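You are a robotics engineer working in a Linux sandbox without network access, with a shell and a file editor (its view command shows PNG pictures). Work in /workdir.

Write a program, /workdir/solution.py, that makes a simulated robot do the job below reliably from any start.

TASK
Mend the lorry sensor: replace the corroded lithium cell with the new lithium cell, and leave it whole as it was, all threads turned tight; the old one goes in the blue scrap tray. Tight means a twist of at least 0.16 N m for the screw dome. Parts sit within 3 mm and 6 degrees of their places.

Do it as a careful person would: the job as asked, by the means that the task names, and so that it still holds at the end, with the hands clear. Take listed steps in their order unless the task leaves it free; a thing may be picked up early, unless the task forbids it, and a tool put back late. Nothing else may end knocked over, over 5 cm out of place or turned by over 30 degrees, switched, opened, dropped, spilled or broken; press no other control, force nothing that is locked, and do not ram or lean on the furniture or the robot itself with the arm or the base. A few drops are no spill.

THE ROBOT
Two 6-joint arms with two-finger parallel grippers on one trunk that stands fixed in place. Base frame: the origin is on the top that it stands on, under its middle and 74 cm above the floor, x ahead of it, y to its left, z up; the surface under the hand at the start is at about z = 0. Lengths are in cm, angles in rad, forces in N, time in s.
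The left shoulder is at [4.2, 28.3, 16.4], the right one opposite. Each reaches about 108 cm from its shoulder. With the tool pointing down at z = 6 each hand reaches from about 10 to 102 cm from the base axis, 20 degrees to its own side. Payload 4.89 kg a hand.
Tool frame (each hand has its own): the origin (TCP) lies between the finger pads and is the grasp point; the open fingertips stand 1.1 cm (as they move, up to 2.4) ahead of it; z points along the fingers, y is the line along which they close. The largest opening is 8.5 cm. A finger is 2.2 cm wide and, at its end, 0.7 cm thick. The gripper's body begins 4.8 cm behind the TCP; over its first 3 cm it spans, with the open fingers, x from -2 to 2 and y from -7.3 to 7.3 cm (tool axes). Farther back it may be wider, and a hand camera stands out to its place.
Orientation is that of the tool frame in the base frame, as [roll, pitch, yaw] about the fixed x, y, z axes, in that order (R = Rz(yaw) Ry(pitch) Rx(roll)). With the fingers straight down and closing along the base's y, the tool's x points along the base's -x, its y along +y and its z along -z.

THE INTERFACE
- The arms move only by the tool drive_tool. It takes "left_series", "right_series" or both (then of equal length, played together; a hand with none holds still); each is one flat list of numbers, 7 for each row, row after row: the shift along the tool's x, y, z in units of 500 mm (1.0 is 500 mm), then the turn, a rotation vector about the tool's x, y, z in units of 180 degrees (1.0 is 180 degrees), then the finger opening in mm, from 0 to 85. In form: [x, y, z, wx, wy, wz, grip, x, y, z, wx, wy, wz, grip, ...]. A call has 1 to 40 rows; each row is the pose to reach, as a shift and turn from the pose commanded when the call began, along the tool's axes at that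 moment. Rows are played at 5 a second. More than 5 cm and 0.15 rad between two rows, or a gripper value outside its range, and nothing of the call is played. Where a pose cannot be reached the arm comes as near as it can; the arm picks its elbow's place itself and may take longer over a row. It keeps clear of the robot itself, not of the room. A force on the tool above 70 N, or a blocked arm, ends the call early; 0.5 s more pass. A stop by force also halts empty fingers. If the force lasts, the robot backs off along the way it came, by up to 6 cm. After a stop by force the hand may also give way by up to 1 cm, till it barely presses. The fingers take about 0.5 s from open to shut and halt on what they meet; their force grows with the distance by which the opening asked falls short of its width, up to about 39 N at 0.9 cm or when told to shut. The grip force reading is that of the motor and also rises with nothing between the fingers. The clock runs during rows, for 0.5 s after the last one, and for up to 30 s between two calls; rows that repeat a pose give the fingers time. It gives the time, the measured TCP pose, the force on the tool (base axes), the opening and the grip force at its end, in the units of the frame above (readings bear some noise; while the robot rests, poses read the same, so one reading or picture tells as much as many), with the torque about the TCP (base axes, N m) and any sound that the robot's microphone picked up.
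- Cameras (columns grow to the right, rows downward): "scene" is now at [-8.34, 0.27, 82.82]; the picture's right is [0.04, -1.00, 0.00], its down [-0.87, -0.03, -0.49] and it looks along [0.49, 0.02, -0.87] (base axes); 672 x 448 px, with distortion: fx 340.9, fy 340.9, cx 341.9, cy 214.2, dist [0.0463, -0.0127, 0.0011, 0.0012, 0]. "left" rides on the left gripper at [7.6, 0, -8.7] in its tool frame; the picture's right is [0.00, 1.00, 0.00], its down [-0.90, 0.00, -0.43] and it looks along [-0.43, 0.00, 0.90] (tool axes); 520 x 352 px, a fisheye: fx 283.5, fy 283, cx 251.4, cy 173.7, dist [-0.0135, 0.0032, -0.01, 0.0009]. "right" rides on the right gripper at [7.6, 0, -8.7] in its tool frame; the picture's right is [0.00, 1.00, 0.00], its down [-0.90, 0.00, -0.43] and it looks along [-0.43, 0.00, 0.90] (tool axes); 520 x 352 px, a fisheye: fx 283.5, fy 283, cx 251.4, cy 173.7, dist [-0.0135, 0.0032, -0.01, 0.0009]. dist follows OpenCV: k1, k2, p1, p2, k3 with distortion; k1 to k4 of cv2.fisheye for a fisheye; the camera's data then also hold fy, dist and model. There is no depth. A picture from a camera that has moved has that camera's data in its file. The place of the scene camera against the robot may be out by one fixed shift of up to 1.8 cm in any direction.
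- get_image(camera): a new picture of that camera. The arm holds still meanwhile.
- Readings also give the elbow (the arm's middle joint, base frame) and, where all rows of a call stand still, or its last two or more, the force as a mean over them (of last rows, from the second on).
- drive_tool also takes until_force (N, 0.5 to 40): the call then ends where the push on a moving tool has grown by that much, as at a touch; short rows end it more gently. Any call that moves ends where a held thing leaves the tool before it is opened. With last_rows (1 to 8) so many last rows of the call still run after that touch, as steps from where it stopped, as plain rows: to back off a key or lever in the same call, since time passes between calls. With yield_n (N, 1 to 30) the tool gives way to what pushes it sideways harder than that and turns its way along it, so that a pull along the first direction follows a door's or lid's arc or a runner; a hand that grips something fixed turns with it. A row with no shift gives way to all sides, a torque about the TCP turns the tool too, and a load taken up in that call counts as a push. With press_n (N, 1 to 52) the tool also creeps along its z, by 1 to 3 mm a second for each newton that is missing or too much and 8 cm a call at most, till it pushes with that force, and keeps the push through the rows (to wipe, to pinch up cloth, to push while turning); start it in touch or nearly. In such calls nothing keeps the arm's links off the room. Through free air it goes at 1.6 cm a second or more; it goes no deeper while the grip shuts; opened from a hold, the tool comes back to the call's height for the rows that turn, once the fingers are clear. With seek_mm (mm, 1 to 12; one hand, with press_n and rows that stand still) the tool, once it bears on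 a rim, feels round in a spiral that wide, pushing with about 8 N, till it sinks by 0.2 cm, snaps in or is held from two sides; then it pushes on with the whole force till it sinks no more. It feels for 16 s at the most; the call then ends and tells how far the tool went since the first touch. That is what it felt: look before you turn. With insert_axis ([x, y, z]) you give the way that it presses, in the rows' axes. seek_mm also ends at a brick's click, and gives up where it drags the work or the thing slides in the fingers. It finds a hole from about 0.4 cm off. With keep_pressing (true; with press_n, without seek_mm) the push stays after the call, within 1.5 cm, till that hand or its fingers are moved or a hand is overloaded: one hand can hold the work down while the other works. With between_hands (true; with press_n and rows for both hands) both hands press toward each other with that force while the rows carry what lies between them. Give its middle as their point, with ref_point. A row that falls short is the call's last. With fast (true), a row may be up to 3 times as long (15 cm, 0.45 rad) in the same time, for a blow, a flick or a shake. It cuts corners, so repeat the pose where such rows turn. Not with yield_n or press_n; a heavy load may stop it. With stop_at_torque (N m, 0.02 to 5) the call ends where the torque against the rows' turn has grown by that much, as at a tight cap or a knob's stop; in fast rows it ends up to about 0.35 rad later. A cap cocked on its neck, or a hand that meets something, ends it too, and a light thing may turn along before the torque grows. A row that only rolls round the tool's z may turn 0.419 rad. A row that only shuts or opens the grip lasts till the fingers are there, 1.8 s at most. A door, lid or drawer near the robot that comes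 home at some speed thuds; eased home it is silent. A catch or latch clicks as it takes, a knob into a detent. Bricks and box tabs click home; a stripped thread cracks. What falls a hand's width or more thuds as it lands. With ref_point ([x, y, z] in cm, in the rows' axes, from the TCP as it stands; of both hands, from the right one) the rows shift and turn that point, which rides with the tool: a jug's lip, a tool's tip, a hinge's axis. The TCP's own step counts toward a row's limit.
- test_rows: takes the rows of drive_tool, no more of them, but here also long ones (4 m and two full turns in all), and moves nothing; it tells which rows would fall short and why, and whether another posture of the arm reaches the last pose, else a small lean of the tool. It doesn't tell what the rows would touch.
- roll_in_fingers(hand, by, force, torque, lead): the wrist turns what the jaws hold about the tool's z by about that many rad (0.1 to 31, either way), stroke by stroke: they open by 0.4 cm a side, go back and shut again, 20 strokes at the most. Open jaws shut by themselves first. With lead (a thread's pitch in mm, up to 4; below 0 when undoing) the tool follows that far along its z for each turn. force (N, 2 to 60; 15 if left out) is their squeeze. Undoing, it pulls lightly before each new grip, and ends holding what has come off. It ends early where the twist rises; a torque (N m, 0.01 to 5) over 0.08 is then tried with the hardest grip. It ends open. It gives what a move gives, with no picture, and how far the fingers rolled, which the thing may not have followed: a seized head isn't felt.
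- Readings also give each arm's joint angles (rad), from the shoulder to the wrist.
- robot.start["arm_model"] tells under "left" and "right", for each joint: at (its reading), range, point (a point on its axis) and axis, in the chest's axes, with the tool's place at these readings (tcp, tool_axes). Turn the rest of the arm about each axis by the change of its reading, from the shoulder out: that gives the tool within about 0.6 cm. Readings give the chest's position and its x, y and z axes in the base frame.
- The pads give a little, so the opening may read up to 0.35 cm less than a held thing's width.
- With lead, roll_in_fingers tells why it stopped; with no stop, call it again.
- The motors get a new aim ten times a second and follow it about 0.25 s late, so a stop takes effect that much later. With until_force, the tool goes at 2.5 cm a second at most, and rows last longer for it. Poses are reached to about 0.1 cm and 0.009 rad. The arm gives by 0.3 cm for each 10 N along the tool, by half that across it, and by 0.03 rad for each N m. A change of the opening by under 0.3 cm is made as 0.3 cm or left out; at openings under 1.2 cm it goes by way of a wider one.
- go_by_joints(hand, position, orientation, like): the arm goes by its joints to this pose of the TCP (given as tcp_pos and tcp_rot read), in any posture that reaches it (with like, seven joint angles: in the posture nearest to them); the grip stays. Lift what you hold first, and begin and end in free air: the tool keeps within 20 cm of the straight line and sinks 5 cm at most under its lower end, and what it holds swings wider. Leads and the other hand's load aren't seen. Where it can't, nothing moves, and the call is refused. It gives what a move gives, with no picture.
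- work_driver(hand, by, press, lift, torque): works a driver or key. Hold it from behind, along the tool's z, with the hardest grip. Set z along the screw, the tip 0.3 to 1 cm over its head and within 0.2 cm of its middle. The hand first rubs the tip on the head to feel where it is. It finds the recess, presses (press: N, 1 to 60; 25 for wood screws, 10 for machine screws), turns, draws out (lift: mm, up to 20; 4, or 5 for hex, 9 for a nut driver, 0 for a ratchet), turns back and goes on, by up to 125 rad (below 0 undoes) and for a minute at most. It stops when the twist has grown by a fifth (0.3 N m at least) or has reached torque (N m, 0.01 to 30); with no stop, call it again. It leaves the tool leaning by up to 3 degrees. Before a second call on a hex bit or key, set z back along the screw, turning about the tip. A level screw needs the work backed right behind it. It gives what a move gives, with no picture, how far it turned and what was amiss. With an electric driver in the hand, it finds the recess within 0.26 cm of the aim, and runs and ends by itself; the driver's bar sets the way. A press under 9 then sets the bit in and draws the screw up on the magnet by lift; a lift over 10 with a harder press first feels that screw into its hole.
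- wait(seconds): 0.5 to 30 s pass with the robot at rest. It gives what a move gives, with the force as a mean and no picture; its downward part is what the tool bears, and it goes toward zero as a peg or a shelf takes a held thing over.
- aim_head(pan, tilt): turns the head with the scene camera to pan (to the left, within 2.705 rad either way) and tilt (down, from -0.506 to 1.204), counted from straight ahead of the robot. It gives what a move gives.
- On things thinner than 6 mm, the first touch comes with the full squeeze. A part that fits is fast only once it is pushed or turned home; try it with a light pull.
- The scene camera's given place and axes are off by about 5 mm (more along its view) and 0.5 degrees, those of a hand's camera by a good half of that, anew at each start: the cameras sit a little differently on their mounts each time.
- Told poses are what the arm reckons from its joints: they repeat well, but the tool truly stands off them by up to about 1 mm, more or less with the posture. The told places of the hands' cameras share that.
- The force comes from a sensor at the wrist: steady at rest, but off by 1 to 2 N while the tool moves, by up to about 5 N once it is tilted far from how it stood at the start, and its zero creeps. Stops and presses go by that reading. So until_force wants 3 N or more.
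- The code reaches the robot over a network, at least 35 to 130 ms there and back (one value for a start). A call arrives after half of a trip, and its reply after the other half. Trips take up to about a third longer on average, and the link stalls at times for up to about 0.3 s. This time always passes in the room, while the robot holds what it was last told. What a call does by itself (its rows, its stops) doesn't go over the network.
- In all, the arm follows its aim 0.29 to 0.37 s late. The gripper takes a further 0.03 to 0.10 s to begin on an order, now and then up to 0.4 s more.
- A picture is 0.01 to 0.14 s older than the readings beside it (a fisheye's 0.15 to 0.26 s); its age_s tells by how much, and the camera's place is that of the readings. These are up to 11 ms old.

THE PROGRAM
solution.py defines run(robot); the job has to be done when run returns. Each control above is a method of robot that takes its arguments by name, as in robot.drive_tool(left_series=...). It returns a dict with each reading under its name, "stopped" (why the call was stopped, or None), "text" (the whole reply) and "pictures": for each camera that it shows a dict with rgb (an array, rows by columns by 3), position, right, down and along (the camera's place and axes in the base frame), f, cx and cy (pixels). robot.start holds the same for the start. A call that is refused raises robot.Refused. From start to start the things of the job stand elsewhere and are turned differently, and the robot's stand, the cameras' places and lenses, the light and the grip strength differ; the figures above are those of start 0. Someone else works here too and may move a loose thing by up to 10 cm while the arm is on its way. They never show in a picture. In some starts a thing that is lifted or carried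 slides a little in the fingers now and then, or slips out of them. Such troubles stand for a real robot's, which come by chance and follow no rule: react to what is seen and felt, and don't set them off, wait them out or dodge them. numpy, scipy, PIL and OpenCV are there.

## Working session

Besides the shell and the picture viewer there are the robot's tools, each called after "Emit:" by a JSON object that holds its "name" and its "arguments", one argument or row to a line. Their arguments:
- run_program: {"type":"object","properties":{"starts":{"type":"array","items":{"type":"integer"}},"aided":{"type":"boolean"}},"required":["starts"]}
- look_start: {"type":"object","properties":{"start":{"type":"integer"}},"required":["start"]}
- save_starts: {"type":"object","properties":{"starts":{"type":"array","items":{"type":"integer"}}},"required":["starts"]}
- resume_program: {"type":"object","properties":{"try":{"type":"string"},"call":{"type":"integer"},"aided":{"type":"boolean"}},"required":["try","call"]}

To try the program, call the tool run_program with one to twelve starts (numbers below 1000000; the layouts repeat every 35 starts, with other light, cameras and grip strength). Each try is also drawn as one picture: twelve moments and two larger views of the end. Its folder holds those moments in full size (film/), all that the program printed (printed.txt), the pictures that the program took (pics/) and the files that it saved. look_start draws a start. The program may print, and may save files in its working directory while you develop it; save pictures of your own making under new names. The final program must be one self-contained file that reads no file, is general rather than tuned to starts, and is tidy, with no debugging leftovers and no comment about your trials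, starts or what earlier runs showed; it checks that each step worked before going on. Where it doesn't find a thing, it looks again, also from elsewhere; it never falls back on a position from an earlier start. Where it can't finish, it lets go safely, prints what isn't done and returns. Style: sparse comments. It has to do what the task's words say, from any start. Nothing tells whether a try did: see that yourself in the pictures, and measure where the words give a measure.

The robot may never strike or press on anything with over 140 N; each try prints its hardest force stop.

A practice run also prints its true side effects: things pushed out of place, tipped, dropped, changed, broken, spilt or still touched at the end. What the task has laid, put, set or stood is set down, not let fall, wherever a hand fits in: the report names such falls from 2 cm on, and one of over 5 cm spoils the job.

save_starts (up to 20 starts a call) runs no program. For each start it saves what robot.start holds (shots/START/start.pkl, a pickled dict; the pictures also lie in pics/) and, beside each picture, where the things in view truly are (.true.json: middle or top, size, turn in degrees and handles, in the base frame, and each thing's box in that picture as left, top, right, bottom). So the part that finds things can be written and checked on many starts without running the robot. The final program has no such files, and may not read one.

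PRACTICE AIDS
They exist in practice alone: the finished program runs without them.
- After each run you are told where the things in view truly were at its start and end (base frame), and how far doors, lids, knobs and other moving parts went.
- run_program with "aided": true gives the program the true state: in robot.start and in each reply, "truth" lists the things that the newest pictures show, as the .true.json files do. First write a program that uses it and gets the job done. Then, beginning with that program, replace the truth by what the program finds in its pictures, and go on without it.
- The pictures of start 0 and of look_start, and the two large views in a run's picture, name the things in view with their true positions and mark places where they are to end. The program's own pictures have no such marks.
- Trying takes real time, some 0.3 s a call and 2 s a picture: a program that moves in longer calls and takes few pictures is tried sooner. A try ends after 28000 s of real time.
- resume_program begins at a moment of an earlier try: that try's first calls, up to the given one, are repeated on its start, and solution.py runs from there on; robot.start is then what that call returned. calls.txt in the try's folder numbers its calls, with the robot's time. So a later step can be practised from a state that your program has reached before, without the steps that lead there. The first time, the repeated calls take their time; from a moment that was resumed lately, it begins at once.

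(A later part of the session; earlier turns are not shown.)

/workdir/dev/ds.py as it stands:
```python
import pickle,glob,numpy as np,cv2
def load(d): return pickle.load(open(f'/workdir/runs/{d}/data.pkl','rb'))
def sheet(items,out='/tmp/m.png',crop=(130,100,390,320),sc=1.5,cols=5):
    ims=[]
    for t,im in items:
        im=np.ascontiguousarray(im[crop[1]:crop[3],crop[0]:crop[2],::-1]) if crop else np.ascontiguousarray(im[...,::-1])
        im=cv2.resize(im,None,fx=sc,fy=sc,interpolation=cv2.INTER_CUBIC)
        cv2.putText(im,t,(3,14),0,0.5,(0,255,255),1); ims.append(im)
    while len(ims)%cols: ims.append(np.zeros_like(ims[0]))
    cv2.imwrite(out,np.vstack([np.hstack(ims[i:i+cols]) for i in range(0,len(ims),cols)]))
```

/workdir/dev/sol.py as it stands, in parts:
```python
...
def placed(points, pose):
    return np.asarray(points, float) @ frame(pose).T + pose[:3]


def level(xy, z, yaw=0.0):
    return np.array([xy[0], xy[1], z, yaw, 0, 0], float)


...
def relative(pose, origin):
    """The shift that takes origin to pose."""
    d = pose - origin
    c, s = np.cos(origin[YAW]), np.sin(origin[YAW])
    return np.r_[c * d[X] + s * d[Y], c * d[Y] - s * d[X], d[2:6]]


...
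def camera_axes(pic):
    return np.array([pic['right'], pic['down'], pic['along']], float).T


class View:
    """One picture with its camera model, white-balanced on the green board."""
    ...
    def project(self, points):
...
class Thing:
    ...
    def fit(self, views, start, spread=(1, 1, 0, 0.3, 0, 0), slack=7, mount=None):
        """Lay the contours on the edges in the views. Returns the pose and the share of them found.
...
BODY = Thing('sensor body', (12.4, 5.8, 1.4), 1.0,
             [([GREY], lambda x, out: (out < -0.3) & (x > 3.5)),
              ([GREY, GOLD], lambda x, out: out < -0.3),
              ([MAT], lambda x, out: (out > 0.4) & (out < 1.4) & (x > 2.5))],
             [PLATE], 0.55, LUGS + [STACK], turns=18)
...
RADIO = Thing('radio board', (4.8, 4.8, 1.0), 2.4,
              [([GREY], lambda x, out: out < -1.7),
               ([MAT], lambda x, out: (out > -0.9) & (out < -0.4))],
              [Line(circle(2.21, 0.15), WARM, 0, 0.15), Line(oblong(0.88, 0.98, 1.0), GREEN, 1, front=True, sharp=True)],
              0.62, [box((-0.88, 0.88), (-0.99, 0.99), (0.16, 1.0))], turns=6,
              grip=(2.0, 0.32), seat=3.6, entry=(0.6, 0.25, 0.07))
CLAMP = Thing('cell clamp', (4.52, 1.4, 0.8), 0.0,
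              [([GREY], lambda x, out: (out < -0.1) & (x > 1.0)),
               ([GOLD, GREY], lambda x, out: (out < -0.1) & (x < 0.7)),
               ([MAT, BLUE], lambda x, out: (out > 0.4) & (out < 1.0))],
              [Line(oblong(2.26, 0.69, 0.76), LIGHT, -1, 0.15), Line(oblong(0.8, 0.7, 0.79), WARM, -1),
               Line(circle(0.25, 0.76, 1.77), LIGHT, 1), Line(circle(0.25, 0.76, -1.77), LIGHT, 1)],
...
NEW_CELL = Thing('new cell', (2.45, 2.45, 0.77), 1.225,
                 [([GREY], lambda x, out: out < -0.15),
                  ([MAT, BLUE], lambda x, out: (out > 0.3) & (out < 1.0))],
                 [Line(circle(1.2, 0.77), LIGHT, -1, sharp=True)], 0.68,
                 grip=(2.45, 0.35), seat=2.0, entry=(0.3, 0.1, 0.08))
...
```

```bash
cd /workdir/dev; cat > u9.py <<'E'
import glob,json,sys,cv2,numpy as np
from sol import *
import ds
def load(f):
    p=json.load(open(f[:-4]+'.json')); p['rgb']=cv2.imread(f)[...,::-1].copy()
    for k in ('position','right','down','along','dist'): p[k]=np.array(p[k])
    return View(p,p['position'],camera_axes(p),np.zeros(6))
def job(r):
    fs=sorted(glob.glob(r+'/pics/*right.png'))[1:]; out={}; trail=[]
    for i,f in enumerate(fs):
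        v=load(f); e=v.eye; a=v.axes
        tz=a[:,2]*0.9-a[:,1]*0.43; tx=-a[:,1]*0.9-a[:,2]*0.43
        tcp=e-7.6*tx+8.7*tz; trail.append('%d(%.0f,%.0f,%.0f)'%(i,*tcp))
        if i<33 or tcp[2]<9.1 or tcp[2]>10: continue
        yaw=np.arctan2(-tx[1],-tx[0])
        b,s=BODY.fit([v],level(tcp,1.1,yaw),slack=12)
        if s<0.55: continue
        for part in (NEW_CELL,CLAMP,RADIO):
            seat=b+[0,0,part.seat,0,0,0]; p,s=part.fit([v],seat)
            if s>part.sure+0.05 and not (part is NEW_CELL and CLAMP.name in out) and not (part is NEW_CELL and CLAMP.fit([v],b+[0,0,2.8,0,0,0])[1]>0.5):
                d=relative(p,seat); u=v.project(placed([[0,0,part.height]],seat))[0].astype(int)
                out[part.name]=('%s %.1fmm %.1fd'%(r[-3:],10*np.hypot(*d[:2]),np.degrees(d[3])),v.pic['rgb'][u[1]-75:u[1]+65,u[0]-70:u[0]+70])
    return r,out,trail
from multiprocessing import Pool
with Pool(2) as p: R=p.map(job,sorted(glob.glob(f'/workdir/runs/{sys.argv[1]}*')))
blank=('none',np.zeros((140,140,3),np.uint8))
ds.sheet([o.get(k,blank) for r,o,t in R for k in ('new cell','cell clamp','radio board')],crop=None,sc=1.1,cols=9)
for r,o,t in R:
    if len(t)>63: print(r[-3:],*t[8:])
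E
python3 u9.py 030
```

```text
309 8(30,-1,9) 9(30,-1,9) 10(30,-1,9) 11(30,-1,7) 12(41,-3,10) 13(41,-3,9) 14(37,-7,9) 15(30,-1,9) 16(30,-1,7) 17(30,-1,9) 18(30,-1,7) 19(27,8,9) 20(26,8,9) 21(30,4,9) 22(30,-1,9) 23(30,-1,6) 24(40,6,8) 25(40,6,9) 26(44,2,9) 27(30,-1,9) 28(30,-1,6) 29(30,-21,9) 30(30,-21,9) 31(30,-15,9) 32(30,-20,9) 33(38,-10,9) 34(38,-9,9) 35(38,-3,9) 36(38,-9,5) 37(30,-1,9) 38(30,-1,9) 39(30,-1,9) 40(40,6,9) 41(44,2,9) 42(40,6,4) 43(30,-1,8) 44(30,-1,8) 45(30,-1,9) 46(27,8,9) 47(30,4,9) 48(27,8,4) 49(30,-1,8) 50(30,-1,8) 51(30,-1,9) 52(41,-3,9) 53(37,-7,9) 54(41,-3,5) 55(30,-1,10) 56(30,-1,10) 57(30,-1,9) 58(30,-1,9) 59(29,-1,9) 60(30,-1,9) 61(30,-0,9) 62(30,-21,10) 63(30,-15,10) 64(30,-20,9)
310 8(28,-3,9) 9(28,-3,9) 10(28,-3,9) 11(28,-3,7) 12(39,3,10) 13(39,3,9) 14(37,-3,9) 15(28,-3,9) 16(28,-3,7) 17(27,9,9) 18(27,9,9) 19(32,5,9) 20(28,-3,9) 21(28,-3,6) 22(41,-12,8) 23(40,-12,9) 24(36,-9,9) 25(28,-3,9) 26(28,-3,6) 27(30,-16,8) 28(30,-16,9) 29(30,-10,9) 30(30,-16,10) 31(38,-5,9) 32(32,-5,9) 33(38,-5,5) 34(28,-3,9) 35(28,-3,9) 36(28,-3,9) 37(40,-12,9) 38(36,-9,9) 39(41,-12,9) 40(38,-18,9) 41(33,-15,9) 42(38,-18,4) 43(28,-3,8) 44(28,-3,8) 45(28,-3,9) 46(27,9,9) 47(32,5,9) 48(27,9,4) 49(28,-3,8) 50(28,-3,8) 51(28,-3,9) 52(39,3,9) 53(36,-2,9) 54(39,3,5) 55(28,-3,10) 56(28,-3,10) 57(28,-3,9) 58(28,-3,9) 59(28,-3,9) 60(28,-3,9) 61(28,-3,9) 62(30,-16,9) 63(30,-10,9) 64(31,-16,9)
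```

View /tmp/m.png

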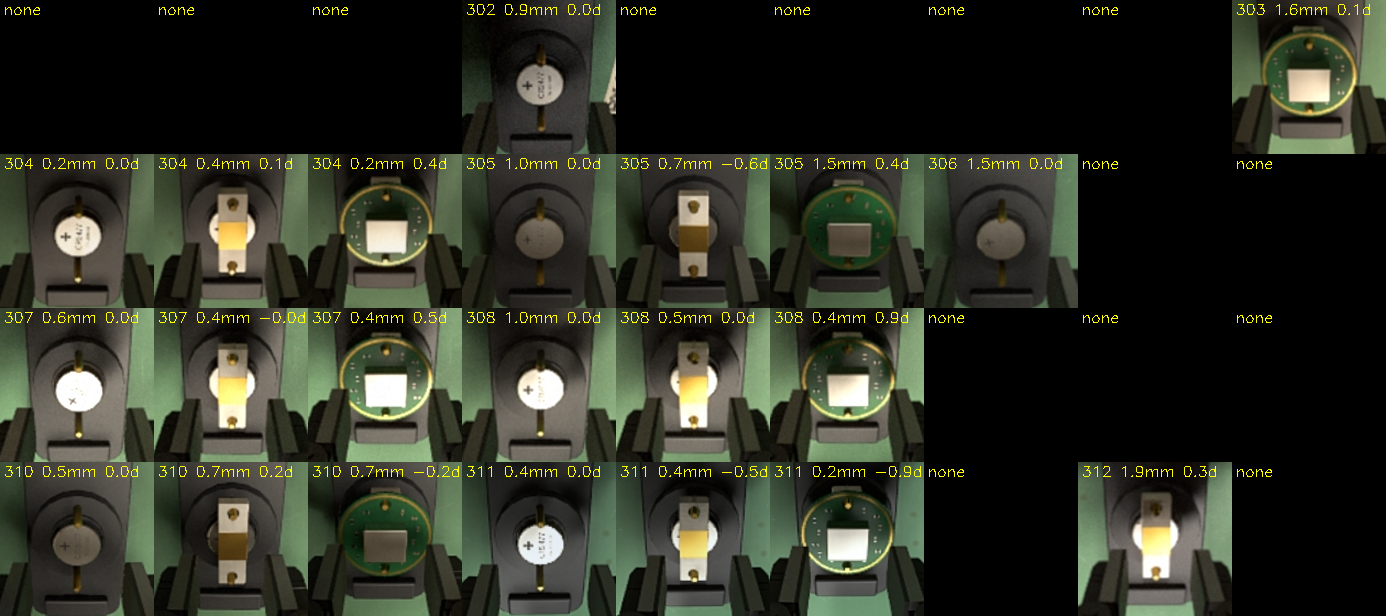

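```bash
cd /workdir/dev; cat > u9.py <<'E'
import glob,json,sys,cv2,numpy as np
import ds
items=[]
for r in sorted(glob.glob(f'/workdir/runs/{sys.argv[1]}*')):
    fs=sorted(glob.glob(r+'/pics/*right.png'))[1:]
    E=np.array([json.load(open(f[:-4]+'.json'))['position'] for f in fs])
    n=[int(f.split('/')[-1][:3]) for f in fs]
    pairs=[i for i in range(30,len(fs)-2) if n[i+1]==n[i]+1]
    print(r[-3:],len(fs),pairs)
    for i in pairs[:3]: items.append((f'{r[-3:]} #{i+2}',cv2.imread(fs[i+2])[...,::-1]))
ds.sheet(items,crop=(182,130,322,290),sc=1.05,cols=9)
E
python3 u9.py 030; python3 - <<'E'
import glob,cv2,ds
it=[]
for s,ns in ((309,(15,16,17,18)),(310,(37,38,39,40))):
    fs=sorted(glob.glob(f'/workdir/runs/030_start{s}/pics/*right.png'))[1:]
    it+=[(f'{s} #{n} call {fs[n].split("/")[-1][:3]}',cv2.imread(fs[n])[...,::-1]) for n in ns]
ds.sheet(it,out='/tmp/m2.png',crop=(90,60,420,340),sc=0.95,cols=4)
E
```

```text
301 63 [35, 41, 47, 53]
302 63 [35, 41, 47, 53]
303 63 [35, 41, 47, 53]
304 63 [35, 41, 47, 53]
305 63 [35, 41, 47, 53]
306 62 [34, 40, 46, 52]
307 62 [34, 40, 46, 52]
308 62 [34, 40, 46, 52]
309 65 [37, 43, 49, 55]
310 65 [34, 43, 49, 55]
311 62 [34, 40, 46, 52]
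312 63 [35, 41, 47, 53]
```

View /tmp/m.png

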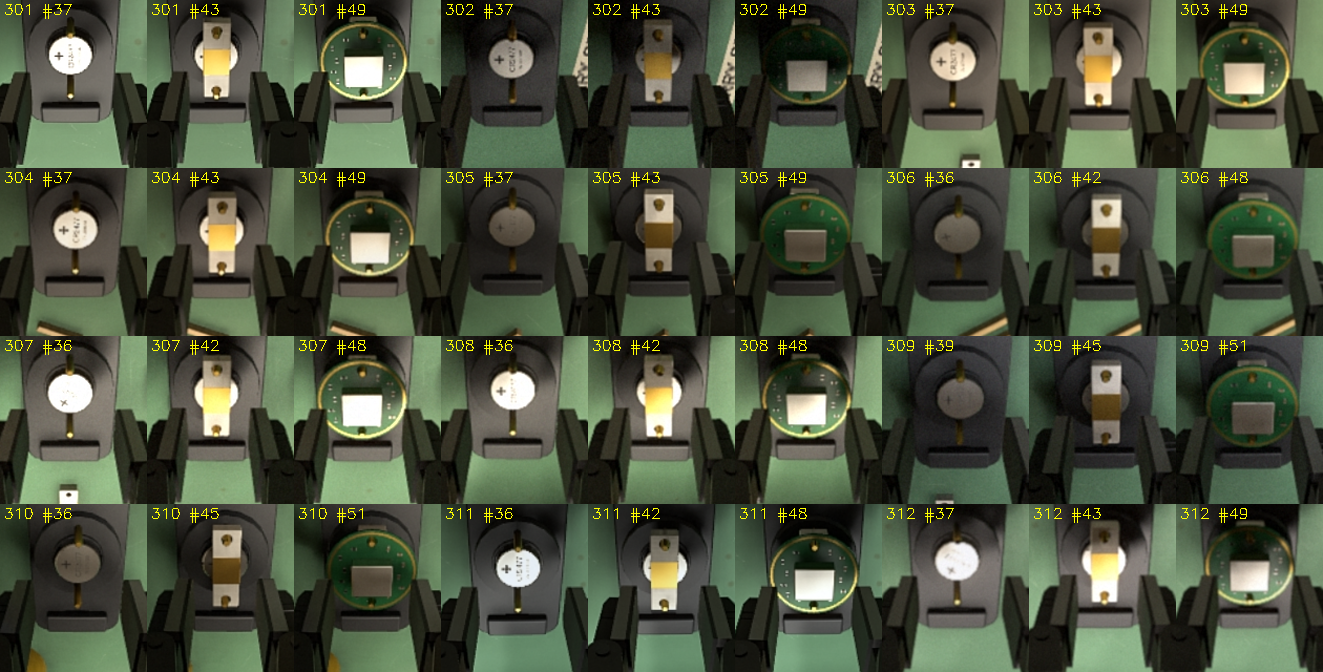

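View /tmp/m2.png

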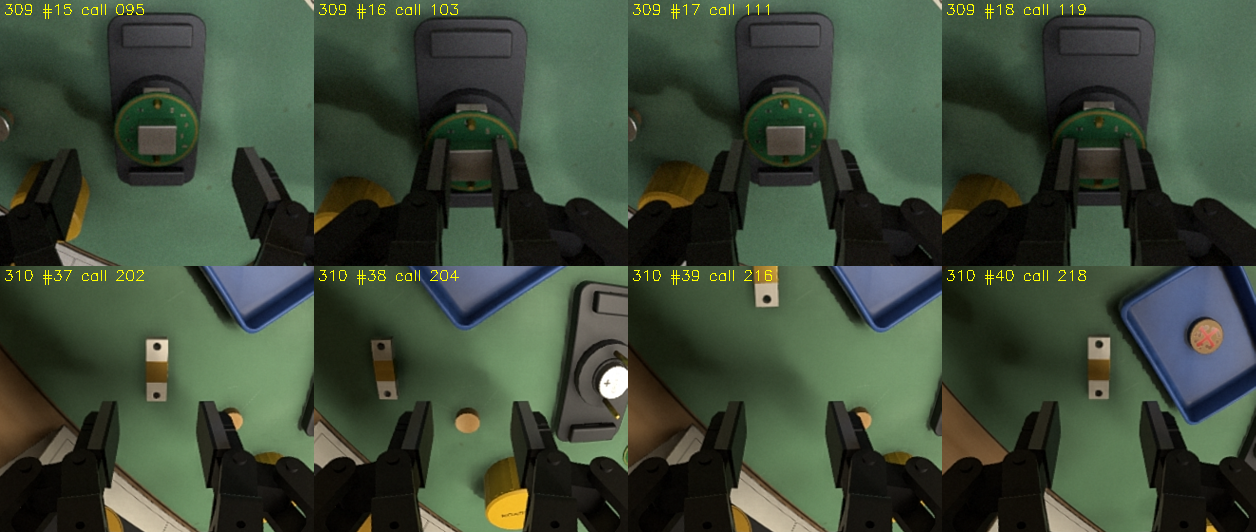

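```bash
cd /workdir/runs; sed -n '101,112p' 030_start309/calls.txt
```

```text
101 162.9 s drive_tool
102 162.9 s get_image
103 163.9 s drive_tool
104 166.2 s drive_tool
105 168.6 s drive_tool
106 170.1 s drive_tool
107 171.5 s drive_tool
108 172.5 s drive_tool
109 172.6 s get_image
110 174.2 s drive_tool
111 174.2 s get_image
112 175.5 s drive_tool
```

Emit:
{"name": "run_program", "arguments": {
  "starts": [313,314,315,316,317,318,319,320,321,322,323,324]
}}

```text
start 313: the program ran to its end; ended at 481 s after 293 calls; force stops 0; side effects: none; picture: runs/031_start313/film.png
truly, at the start (base frame, cm): lorry sensor body middle [39.0, 8.8, 3.2], turned -110.0 degrees; new lithium cell middle [38.4, -1.6, 2.3], turned -90.0 degrees; screw dome middle [39.0, 8.8, 4.4], turned -110.0 degrees; blue scrap tray top [30.3, -12.5, 1.5], turned -90.0 degrees; lorry sensor leaflet middle [59.9, 7.7, 13.3], turned -90.0 degrees; scrap tray middle [30.3, -12.5, 2.3], turned -90.0 degrees
truly, at the end (base frame, cm): lorry sensor body middle [39.1, 8.9, 3.2], turned -108.0 degrees; new lithium cell middle [39.1, 8.9, 3.5], turned -108.0 degrees; screw dome middle [39.1, 8.9, 4.4], turned -107.0 degrees; corroded lithium cell middle [30.3, -12.7, 1.9], turned -109.0 degrees; blue scrap tray top [30.3, -12.5, 1.5], turned -90.0 degrees; scrap tray middle [30.3, -12.5, 2.3], turned -90.0 degrees; green parts board middle [32.5, 13.4, 1.0], turned -90.0 degrees; lorry sensor leaflet middle [59.9, 7.7, 13.3], turned -90.0 degrees
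The sensor is mended, its dome tightened to 0.43 N m; the corroded cell is in the tray.

start 314: the program ran to its end; ended at 463 s after 299 calls; force stops 0; side effects: none; picture: runs/031_start314/film.png
truly, at the start (base frame, cm): lorry sensor body middle [40.2, -1.5, 3.2], turned -98.0 degrees; new lithium cell middle [38.2, -13.1, 2.3], turned -91.0 degrees; screw dome middle [40.2, -1.5, 4.4], turned -98.0 degrees; blue scrap tray top [30.1, -24.1, 1.5], turned -91.0 degrees; lorry sensor leaflet middle [59.8, 4.0, 13.3], turned -90.0 degrees; scrap tray middle [30.1, -24.1, 2.3], turned -91.0 degrees; green parts board middle [32.4, 1.9, 1.0], turned -91.0 degrees
truly, at the end (base frame, cm): lorry sensor body middle [40.4, -1.4, 3.2], turned -96.0 degrees; new lithium cell middle [40.4, -1.5, 3.5], turned -39.0 degrees; screw dome middle [40.4, -1.4, 4.4], turned -94.0 degrees; corroded lithium cell middle [30.2, -24.2, 1.9], turned -97.0 degrees; blue scrap tray top [30.1, -24.0, 1.5], turned -91.0 degrees; scrap tray middle [30.1, -24.0, 2.3], turned -91.0 degrees; green parts board middle [32.4, 1.9, 1.0], turned -91.0 degrees; lorry sensor leaflet middle [59.8, 4.0, 13.3], turned -90.0 degrees
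The sensor is mended, its dome tightened to 0.46 N m; the corroded cell is in the tray.

start 315: the program ran to its end; ended at 452 s after 294 calls; force stops 0; side effects: none; picture: runs/031_start315/film.png
truly, at the start (base frame, cm): lorry sensor body middle [26.9, -1.4, 3.2], turned -105.0 degrees; new lithium cell middle [37.9, -7.0, 2.3], turned -90.0 degrees; screw dome middle [26.9, -1.4, 4.4], turned -105.0 degrees; blue scrap tray top [29.8, -18.0, 1.5], turned -90.0 degrees; lorry sensor leaflet middle [59.9, 4.7, 13.3], turned -90.0 degrees; green parts board middle [31.9, 8.0, 1.0], turned -90.0 degrees
truly, at the end (base frame, cm): lorry sensor body middle [27.0, -1.4, 3.2], turned -102.0 degrees; new lithium cell middle [27.0, -1.4, 3.5], turned -102.0 degrees; screw dome middle [27.0, -1.4, 4.4], turned -101.0 degrees; corroded lithium cell middle [29.8, -18.0, 1.9], turned -104.0 degrees; blue scrap tray top [29.8, -17.9, 1.5], turned -90.0 degrees; scrap tray middle [29.8, -17.9, 2.3], turned -90.0 degrees; green parts board middle [31.9, 8.1, 1.0], turned -90.0 degrees; lorry sensor leaflet middle [59.9, 4.7, 13.3], turned -90.0 degrees
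The sensor is mended, its dome tightened to 0.46 N m; the corroded cell is in the tray.

start 316: the program ran to its end; ended at 444 s after 298 calls; force stops 0; side effects: none; picture: runs/031_start316/film.png
truly, at the start (base frame, cm): lorry sensor body middle [38.8, 8.1, 3.2], turned -129.0 degrees; new lithium cell middle [36.9, -4.1, 2.3], turned -89.0 degrees; screw dome middle [38.8, 8.1, 4.4], turned -129.0 degrees; blue scrap tray top [29.1, -15.2, 1.5], turned -89.0 degrees; lorry sensor leaflet middle [59.8, 9.0, 13.3], turned -90.0 degrees; scrap tray middle [29.1, -15.2, 2.3], turned -89.0 degrees; green parts board middle [30.7, 10.8, 1.0], turned -89.0 degrees
truly, at the end (base frame, cm): lorry sensor body middle [38.9, 8.1, 3.2], turned -126.0 degrees; new lithium cell middle [39.0, 8.1, 3.5], turned -125.0 degrees; screw dome middle [38.9, 8.1, 4.4], turned -121.0 degrees; corroded lithium cell middle [29.1, -15.3, 1.9], turned -129.0 degrees; blue scrap tray top [29.1, -15.2, 1.5], turned -89.0 degrees; scrap tray middle [29.1, -15.2, 2.3], turned -89.0 degrees; green parts board middle [30.7, 10.8, 1.0], turned -89.0 degrees; lorry sensor leaflet middle [59.8, 9.0, 13.3], turned -90.0 degrees
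The sensor is mended, its dome tightened to 0.43 N m; the corroded cell is in the tray.

start 317: the program ran to its end; ended at 495 s after 300 calls; force stops 0; side effects: none; picture: runs/031_start317/film.png
truly, at the start (base frame, cm): lorry sensor body middle [37.2, 7.7, 3.2], turned -47.0 degrees; new lithium cell middle [39.0, -6.0, 2.3], turned -90.0 degrees; screw dome middle [37.2, 7.7, 4.4], turned -47.0 degrees; blue scrap tray top [29.3, -5.7, 1.5], turned -99.0 degrees; lorry sensor leaflet middle [59.8, 9.0, 13.3], turned -90.0 degrees; scrap tray middle [29.3, -5.7, 2.3], turned -99.0 degrees; green parts board middle [33.0, 9.0, 1.0], turned -90.0 degrees
truly, at the end (base frame, cm): lorry sensor body middle [37.2, 7.9, 3.2], turned -44.0 degrees; new lithium cell middle [37.2, 8.0, 3.5], turned -44.0 degrees; screw dome middle [37.2, 7.9, 4.4], turned -45.0 degrees; corroded lithium cell middle [29.3, -5.8, 1.9], turned -46.0 degrees; blue scrap tray top [29.3, -5.7, 1.5], turned -99.0 degrees; scrap tray middle [29.3, -5.7, 2.3], turned -99.0 degrees; green parts board middle [33.0, 9.0, 1.0], turned -90.0 degrees; lorry sensor leaflet middle [59.8, 9.0, 13.3], turned -90.0 degrees
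The sensor is mended, its dome tightened to 0.49 N m; the corroded cell is in the tray.

start 318: the program ran to its end; ended at 460 s after 296 calls; force stops 0; side effects: none; picture: runs/031_start318/film.png
truly, at the start (base frame, cm): lorry sensor body middle [30.5, 3.2, 3.2], turned -105.0 degrees; new lithium cell middle [39.0, -16.0, 2.3], turned -90.0 degrees; screw dome middle [30.5, 3.2, 4.4], turned -105.0 degrees; blue scrap tray top [31.0, -27.0, 1.5], turned -90.0 degrees; scrap tray middle [31.0, -27.0, 2.3], turned -90.0 degrees; lorry sensor leaflet middle [59.8, -1.0, 13.3], turned -90.0 degrees; green parts board middle [33.0, -1.0, 1.0], turned -90.0 degrees
truly, at the end (base frame, cm): lorry sensor body middle [30.6, 3.3, 3.2], turned -103.0 degrees; new lithium cell middle [30.6, 3.2, 3.5], turned -103.0 degrees; screw dome middle [30.6, 3.3, 4.4], turned -102.0 degrees; corroded lithium cell middle [30.8, -27.1, 1.9], turned -104.0 degrees; blue scrap tray top [31.0, -27.0, 1.5], turned -90.0 degrees; scrap tray middle [31.0, -27.0, 2.3], turned -90.0 degrees; green parts board middle [33.0, -1.0, 1.0], turned -90.0 degrees; lorry sensor leaflet middle [59.8, -1.0, 13.3], turned -90.0 degrees
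The sensor is mended, its dome tightened to 0.47 N m; the corroded cell is in the tray.

start 319: the program ran to its end; ended at 483 s after 299 calls; force stops 0; side effects: none; picture: runs/031_start319/film.png
truly, at the start (base frame, cm): lorry sensor body middle [37.7, 13.2, 3.2], turned -103.0 degrees; new lithium cell middle [39.0, -6.0, 2.3], turned -90.0 degrees; screw dome middle [37.7, 13.2, 4.4], turned -103.0 degrees; blue scrap tray top [29.2, -1.2, 1.5], turned 151.0 degrees; lorry sensor leaflet middle [60.0, 8.5, 13.3], turned -90.0 degrees; scrap tray middle [29.2, -1.2, 2.3], turned 151.0 degrees; green parts board middle [33.0, 9.0, 1.0], turned -90.0 degrees
truly, at the end (base frame, cm): lorry sensor body middle [37.9, 13.2, 3.2], turned -100.0 degrees; new lithium cell middle [37.9, 13.2, 3.5], turned -101.0 degrees; screw dome middle [37.9, 13.2, 4.4], turned -94.0 degrees; corroded lithium cell middle [29.2, -1.4, 1.9], turned -102.0 degrees; blue scrap tray top [29.2, -1.2, 1.5], turned 151.0 degrees; scrap tray middle [29.2, -1.2, 2.3], turned 151.0 degrees; green parts board middle [33.0, 9.0, 1.0], turned -90.0 degrees; lorry sensor leaflet middle [60.0, 8.5, 13.3], turned -90.0 degrees
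The sensor is mended, its dome tightened to 0.50 N m; the corroded cell is in the tray.

start 320: the program ran to its end; ended at 457 s after 290 calls; force stops 0; side effects: none; picture: runs/031_start320/film.png
truly, at the start (base frame, cm): lorry sensor body middle [36.6, 6.8, 3.2], turned -134.0 degrees; new lithium cell middle [39.0, -11.0, 2.3], turned -90.0 degrees; screw dome middle [36.6, 6.8, 4.4], turned -134.0 degrees; blue scrap tray top [31.0, -22.0, 1.5], turned -90.0 degrees; lorry sensor leaflet middle [59.8, 4.0, 13.3], turned -90.0 degrees; scrap tray middle [31.0, -22.0, 2.3], turned -90.0 degrees; green parts board middle [33.0, 4.0, 1.0], turned -90.0 degrees
truly, at the end (base frame, cm): lorry sensor body middle [36.7, 6.8, 3.2], turned -132.0 degrees; new lithium cell middle [36.7, 6.8, 3.5], turned -132.0 degrees; screw dome middle [36.7, 6.8, 4.4], turned -132.0 degrees; corroded lithium cell middle [31.2, -22.0, 1.9], turned -134.0 degrees; blue scrap tray top [31.0, -22.0, 1.5], turned -90.0 degrees; scrap tray middle [31.0, -22.0, 2.3], turned -90.0 degrees; green parts board middle [33.0, 4.0, 1.0], turned -90.0 degrees; lorry sensor leaflet middle [59.8, 4.0, 13.3], turned -90.0 degrees
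The sensor is mended, its dome tightened to 0.44 N m; the corroded cell is in the tray.

start 321: the program ran to its end; ended at 712 s after 462 calls; force stops 0; side effects: none; picture: runs/031_start321/film.png
truly, at the start (base frame, cm): lorry sensor body middle [25.6, 9.0, 3.2], turned -71.0 degrees; new lithium cell middle [37.7, -6.9, 2.3], turned -89.0 degrees; screw dome middle [25.6, 9.0, 4.4], turned -71.0 degrees; blue scrap tray top [29.9, -18.1, 1.5], turned -89.0 degrees; lorry sensor leaflet middle [59.8, 9.0, 13.3], turned -90.0 degrees; green parts board middle [31.5, 8.0, 1.0], turned -89.0 degrees; scrap tray middle [29.9, -18.1, 2.3], turned -89.0 degrees
truly, at the end (base frame, cm): lorry sensor body middle [41.8, 20.3, 3.2], turned -7.0 degrees; new lithium cell middle [41.7, 20.3, 3.5], turned -5.0 degrees; screw dome middle [41.8, 20.3, 4.4], turned -8.0 degrees; corroded lithium cell middle [30.1, -18.1, 1.9], turned -17.0 degrees; blue scrap tray top [30.0, -18.1, 1.5], turned -89.0 degrees; scrap tray middle [30.0, -18.1, 2.3], turned -89.0 degrees; green parts board middle [31.5, 8.0, 1.0], turned -89.0 degrees; lorry sensor leaflet middle [59.8, 9.0, 13.3], turned -90.0 degrees
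The sensor is mended, its dome tightened to 0.43 N m; the corroded cell is in the tray.

start 322: the program ran to its end; ended at 862 s after 567 calls; force stops 0; side effects: none; picture: runs/031_start322/film.png
truly, at the start (base frame, cm): lorry sensor body middle [26.4, 1.7, 3.2], turned -91.0 degrees; new lithium cell middle [37.0, -3.6, 2.3], turned -89.0 degrees; screw dome middle [26.4, 1.7, 4.4], turned -91.0 degrees; blue scrap tray top [29.2, -14.8, 1.5], turned -89.0 degrees; lorry sensor leaflet middle [59.5, 16.0, 13.3], turned -89.0 degrees; green parts board middle [30.8, 11.3, 1.0], turned -89.0 degrees
truly, at the end (base frame, cm): lorry sensor body middle [26.5, 1.8, 3.2], turned -90.0 degrees; new lithium cell middle [26.5, 1.8, 3.5], turned -89.0 degrees; cell clamp middle [26.5, 1.8, 4.3], turned -89.0 degrees; round radio board middle [31.1, 6.8, 2.3], turned -131.0 degrees; screw dome middle [35.4, 3.9, 3.2], turned -180.0 degrees; corroded lithium cell middle [29.1, -14.5, 1.9], turned -90.0 degrees; blue scrap tray top [29.2, -14.7, 1.5], turned -89.0 degrees; green parts board middle [30.8, 11.3, 1.0], turned -89.0 degrees; scrap tray middle [29.2, -14.7, 2.3], turned -89.0 degrees; lorry sensor leaflet middle [59.5, 16.0, 13.3], turned -89.0 degrees
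Stopped: not found: radio board. Not done: put back the radio board; put on the dome; tighten the dome; check the dome; check the tray.

start 323: the program ran to its end; ended at 467 s after 294 calls; force stops 0; side effects: none; picture: runs/031_start323/film.png
truly, at the start (base frame, cm): lorry sensor body middle [40.1, 11.3, 3.2], turned -90.0 degrees; new lithium cell middle [37.0, -4.1, 2.3], turned -90.0 degrees; screw dome middle [40.1, 11.3, 4.4], turned -90.0 degrees; blue scrap tray top [29.1, -15.1, 1.5], turned -90.0 degrees; lorry sensor leaflet middle [59.8, 9.0, 13.3], turned -90.0 degrees; scrap tray middle [29.1, -15.1, 2.3], turned -90.0 degrees
truly, at the end (base frame, cm): lorry sensor body middle [40.1, 11.5, 3.2], turned -89.0 degrees; new lithium cell middle [40.1, 11.4, 3.5], turned -89.0 degrees; screw dome middle [40.1, 11.5, 4.4], turned -91.0 degrees; corroded lithium cell middle [29.2, -15.2, 1.9], turned -90.0 degrees; blue scrap tray top [29.1, -15.1, 1.5], turned -90.0 degrees; scrap tray middle [29.1, -15.1, 2.3], turned -90.0 degrees; green parts board middle [30.9, 10.9, 1.0], turned -90.0 degrees; lorry sensor leaflet middle [59.8, 9.0, 13.3], turned -90.0 degrees
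The sensor is mended, its dome tightened to 0.67 N m; the corroded cell is in the tray.

start 324: the program ran to its end; ended at 465 s after 292 calls; force stops 0; side effects: none; picture: runs/031_start324/film.png
truly, at the start (base frame, cm): lorry sensor body middle [40.2, 8.1, 3.2], turned -74.0 degrees; new lithium cell middle [37.2, -3.8, 2.3], turned -90.0 degrees; screw dome middle [40.2, 8.1, 4.4], turned -74.0 degrees; blue scrap tray top [29.3, -14.8, 1.5], turned -90.0 degrees; lorry sensor leaflet middle [59.3, 9.3, 13.3], turned -90.0 degrees; scrap tray middle [29.3, -14.8, 2.3], turned -90.0 degrees; green parts board middle [31.1, 11.2, 1.0], turned -90.0 degrees
truly, at the end (base frame, cm): lorry sensor body middle [40.4, 8.2, 3.2], turned -73.0 degrees; new lithium cell middle [40.4, 8.2, 3.5], turned -73.0 degrees; screw dome middle [40.4, 8.2, 4.4], turned -71.0 degrees; corroded lithium cell middle [29.3, -14.9, 1.9], turned -74.0 degrees; blue scrap tray top [29.3, -14.8, 1.5], turned -90.0 degrees; scrap tray middle [29.3, -14.8, 2.3], turned -90.0 degrees; green parts board middle [31.2, 11.2, 1.0], turned -90.0 degrees; lorry sensor leaflet middle [59.3, 9.3, 13.3], turned -90.0 degrees
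The sensor is mended, its dome tightened to 0.70 N m; the corroded cell is in the tray.
```

```bash
cd /workdir/dev; cat > u10.py <<'E'
import glob,json,sys,cv2,numpy as np
import ds
r=sys.argv[1]; fs=sorted(glob.glob(f'/workdir/runs/{r}/pics/*right.png'))[1:]
tr=[]
for i,f in enumerate(fs):
    p=json.load(open(f[:-4]+'.json')); a,d=np.array(p['along']),np.array(p['down'])
    tz=a*0.9-d*0.43; tx=-d*0.9-a*0.43; tcp=np.array(p['position'])-7.6*tx+8.7*tz
    tr.append('%d/%d(%.0f,%.0f,%.0f)'%(i,int(f.split('/')[-1][:3])-1,*tcp))
if len(sys.argv)==4: print(*tr[int(sys.argv[2]):int(sys.argv[3])])
else: ds.sheet([(tr[int(n)],cv2.imread(fs[int(n)])[...,::-1]) for n in sys.argv[2].split(',')],crop=(90,60,420,340),sc=0.8,cols=5)
E
python3 u10.py 031_start321 7 60; python3 u10.py 031_start322 40 85
```

```text
7/25(25,9,9) 8/29(26,9,9) 9/50(25,9,9) 10/70(25,9,9) 11/79(25,9,7) 12/85(35,9,10) 13/87(34,12,10) 14/89(36,6,10) 15/91(33,15,10) 16/97(35,2,10) 17/103(31,-2,10) 18/110(38,8,10) 19/112(27,-4,10) 20/114(37,11,10) 21/117(34,-1,10) 22/122(36,14,10) 23/128(38,4,10) 24/135(32,18,10) 25/137(30,-5,10) 26/143(40,6,10) 27/149(40,11,10) 28/154(38,-0,10) 29/160(26,-7,10) 30/167(35,17,10) 31/169(39,14,10) 32/171(41,3,10) 33/177(41,0,10) 34/182(38,17,10) 35/188(41,16,10) 36/194(41,-14,10) 37/197(40,-17,10) 38/200(32,31,10) 39/206(35,31,10) 40/212(41,-20,10) 41/219(31,34,10) 42/226(38,32,10) 43/233(38,32,9) 44/235(41,27,9) 45/238(25,9,10) 46/240(31,11,10) 47/242(33,4,10) 48/244(32,7,28) 49/247(41,20,9) 50/255(42,20,7) 51/260(39,11,8) 52/269(39,11,9) 53/271(38,5,9) 54/274(42,20,9) 55/282(42,20,6) 56/287(30,14,8) 57/296(30,14,9) 58/298(29,8,9) 59/301(41,20,9)
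40/209(39,-5,9) 41/217(40,-11,4) 42/221(26,2,8) 43/222(26,2,8) 44/231(26,2,9) 45/233(32,13,9) 46/235(38,13,9) 47/243(32,13,4) 48/251(27,2,9) 49/255(27,2,9) 50/258(27,2,9) 51/260(33,2,9) 52/262(33,-5,9) 53/264(33,12,28) 54/267(31,7,9) 55/269(36,3,9) 56/271(31,-2,9) 57/273(32,7,9) 58/275(34,2,9) 59/277(28,-1,9) 60/281(32,11,28) 61/283(31,-5,21) 62/285(31,23,21) 63/287(38,-5,21) 64/289(38,23,21) 65/291(25,8,21) 66/294(27,2,10) 67/297(27,2,9) 68/300(27,2,9) 69/302(33,2,9) 70/304(33,-5,9) 71/307(32,11,28) 72/309(31,7,9) 73/311(36,3,9) 74/313(31,-2,9) 75/315(32,7,9) 76/317(34,2,9) 77/319(28,-1,9) 78/323(32,11,28) 79/325(31,-5,21) 80/327(31,23,21) 81/329(38,-5,21) 82/331(38,23,21) 83/333(25,8,21) 84/335(27,2,9)
```

```bash
cd /workdir/dev; python3 u10.py 031_start321 10,11,12,13,14,15,43,45,48,49; cp /tmp/m.png /tmp/m2.png; python3 u10.py 031_start322 45,47,48,49,50,51,53,54,55,57
```

```text
(no output)
```

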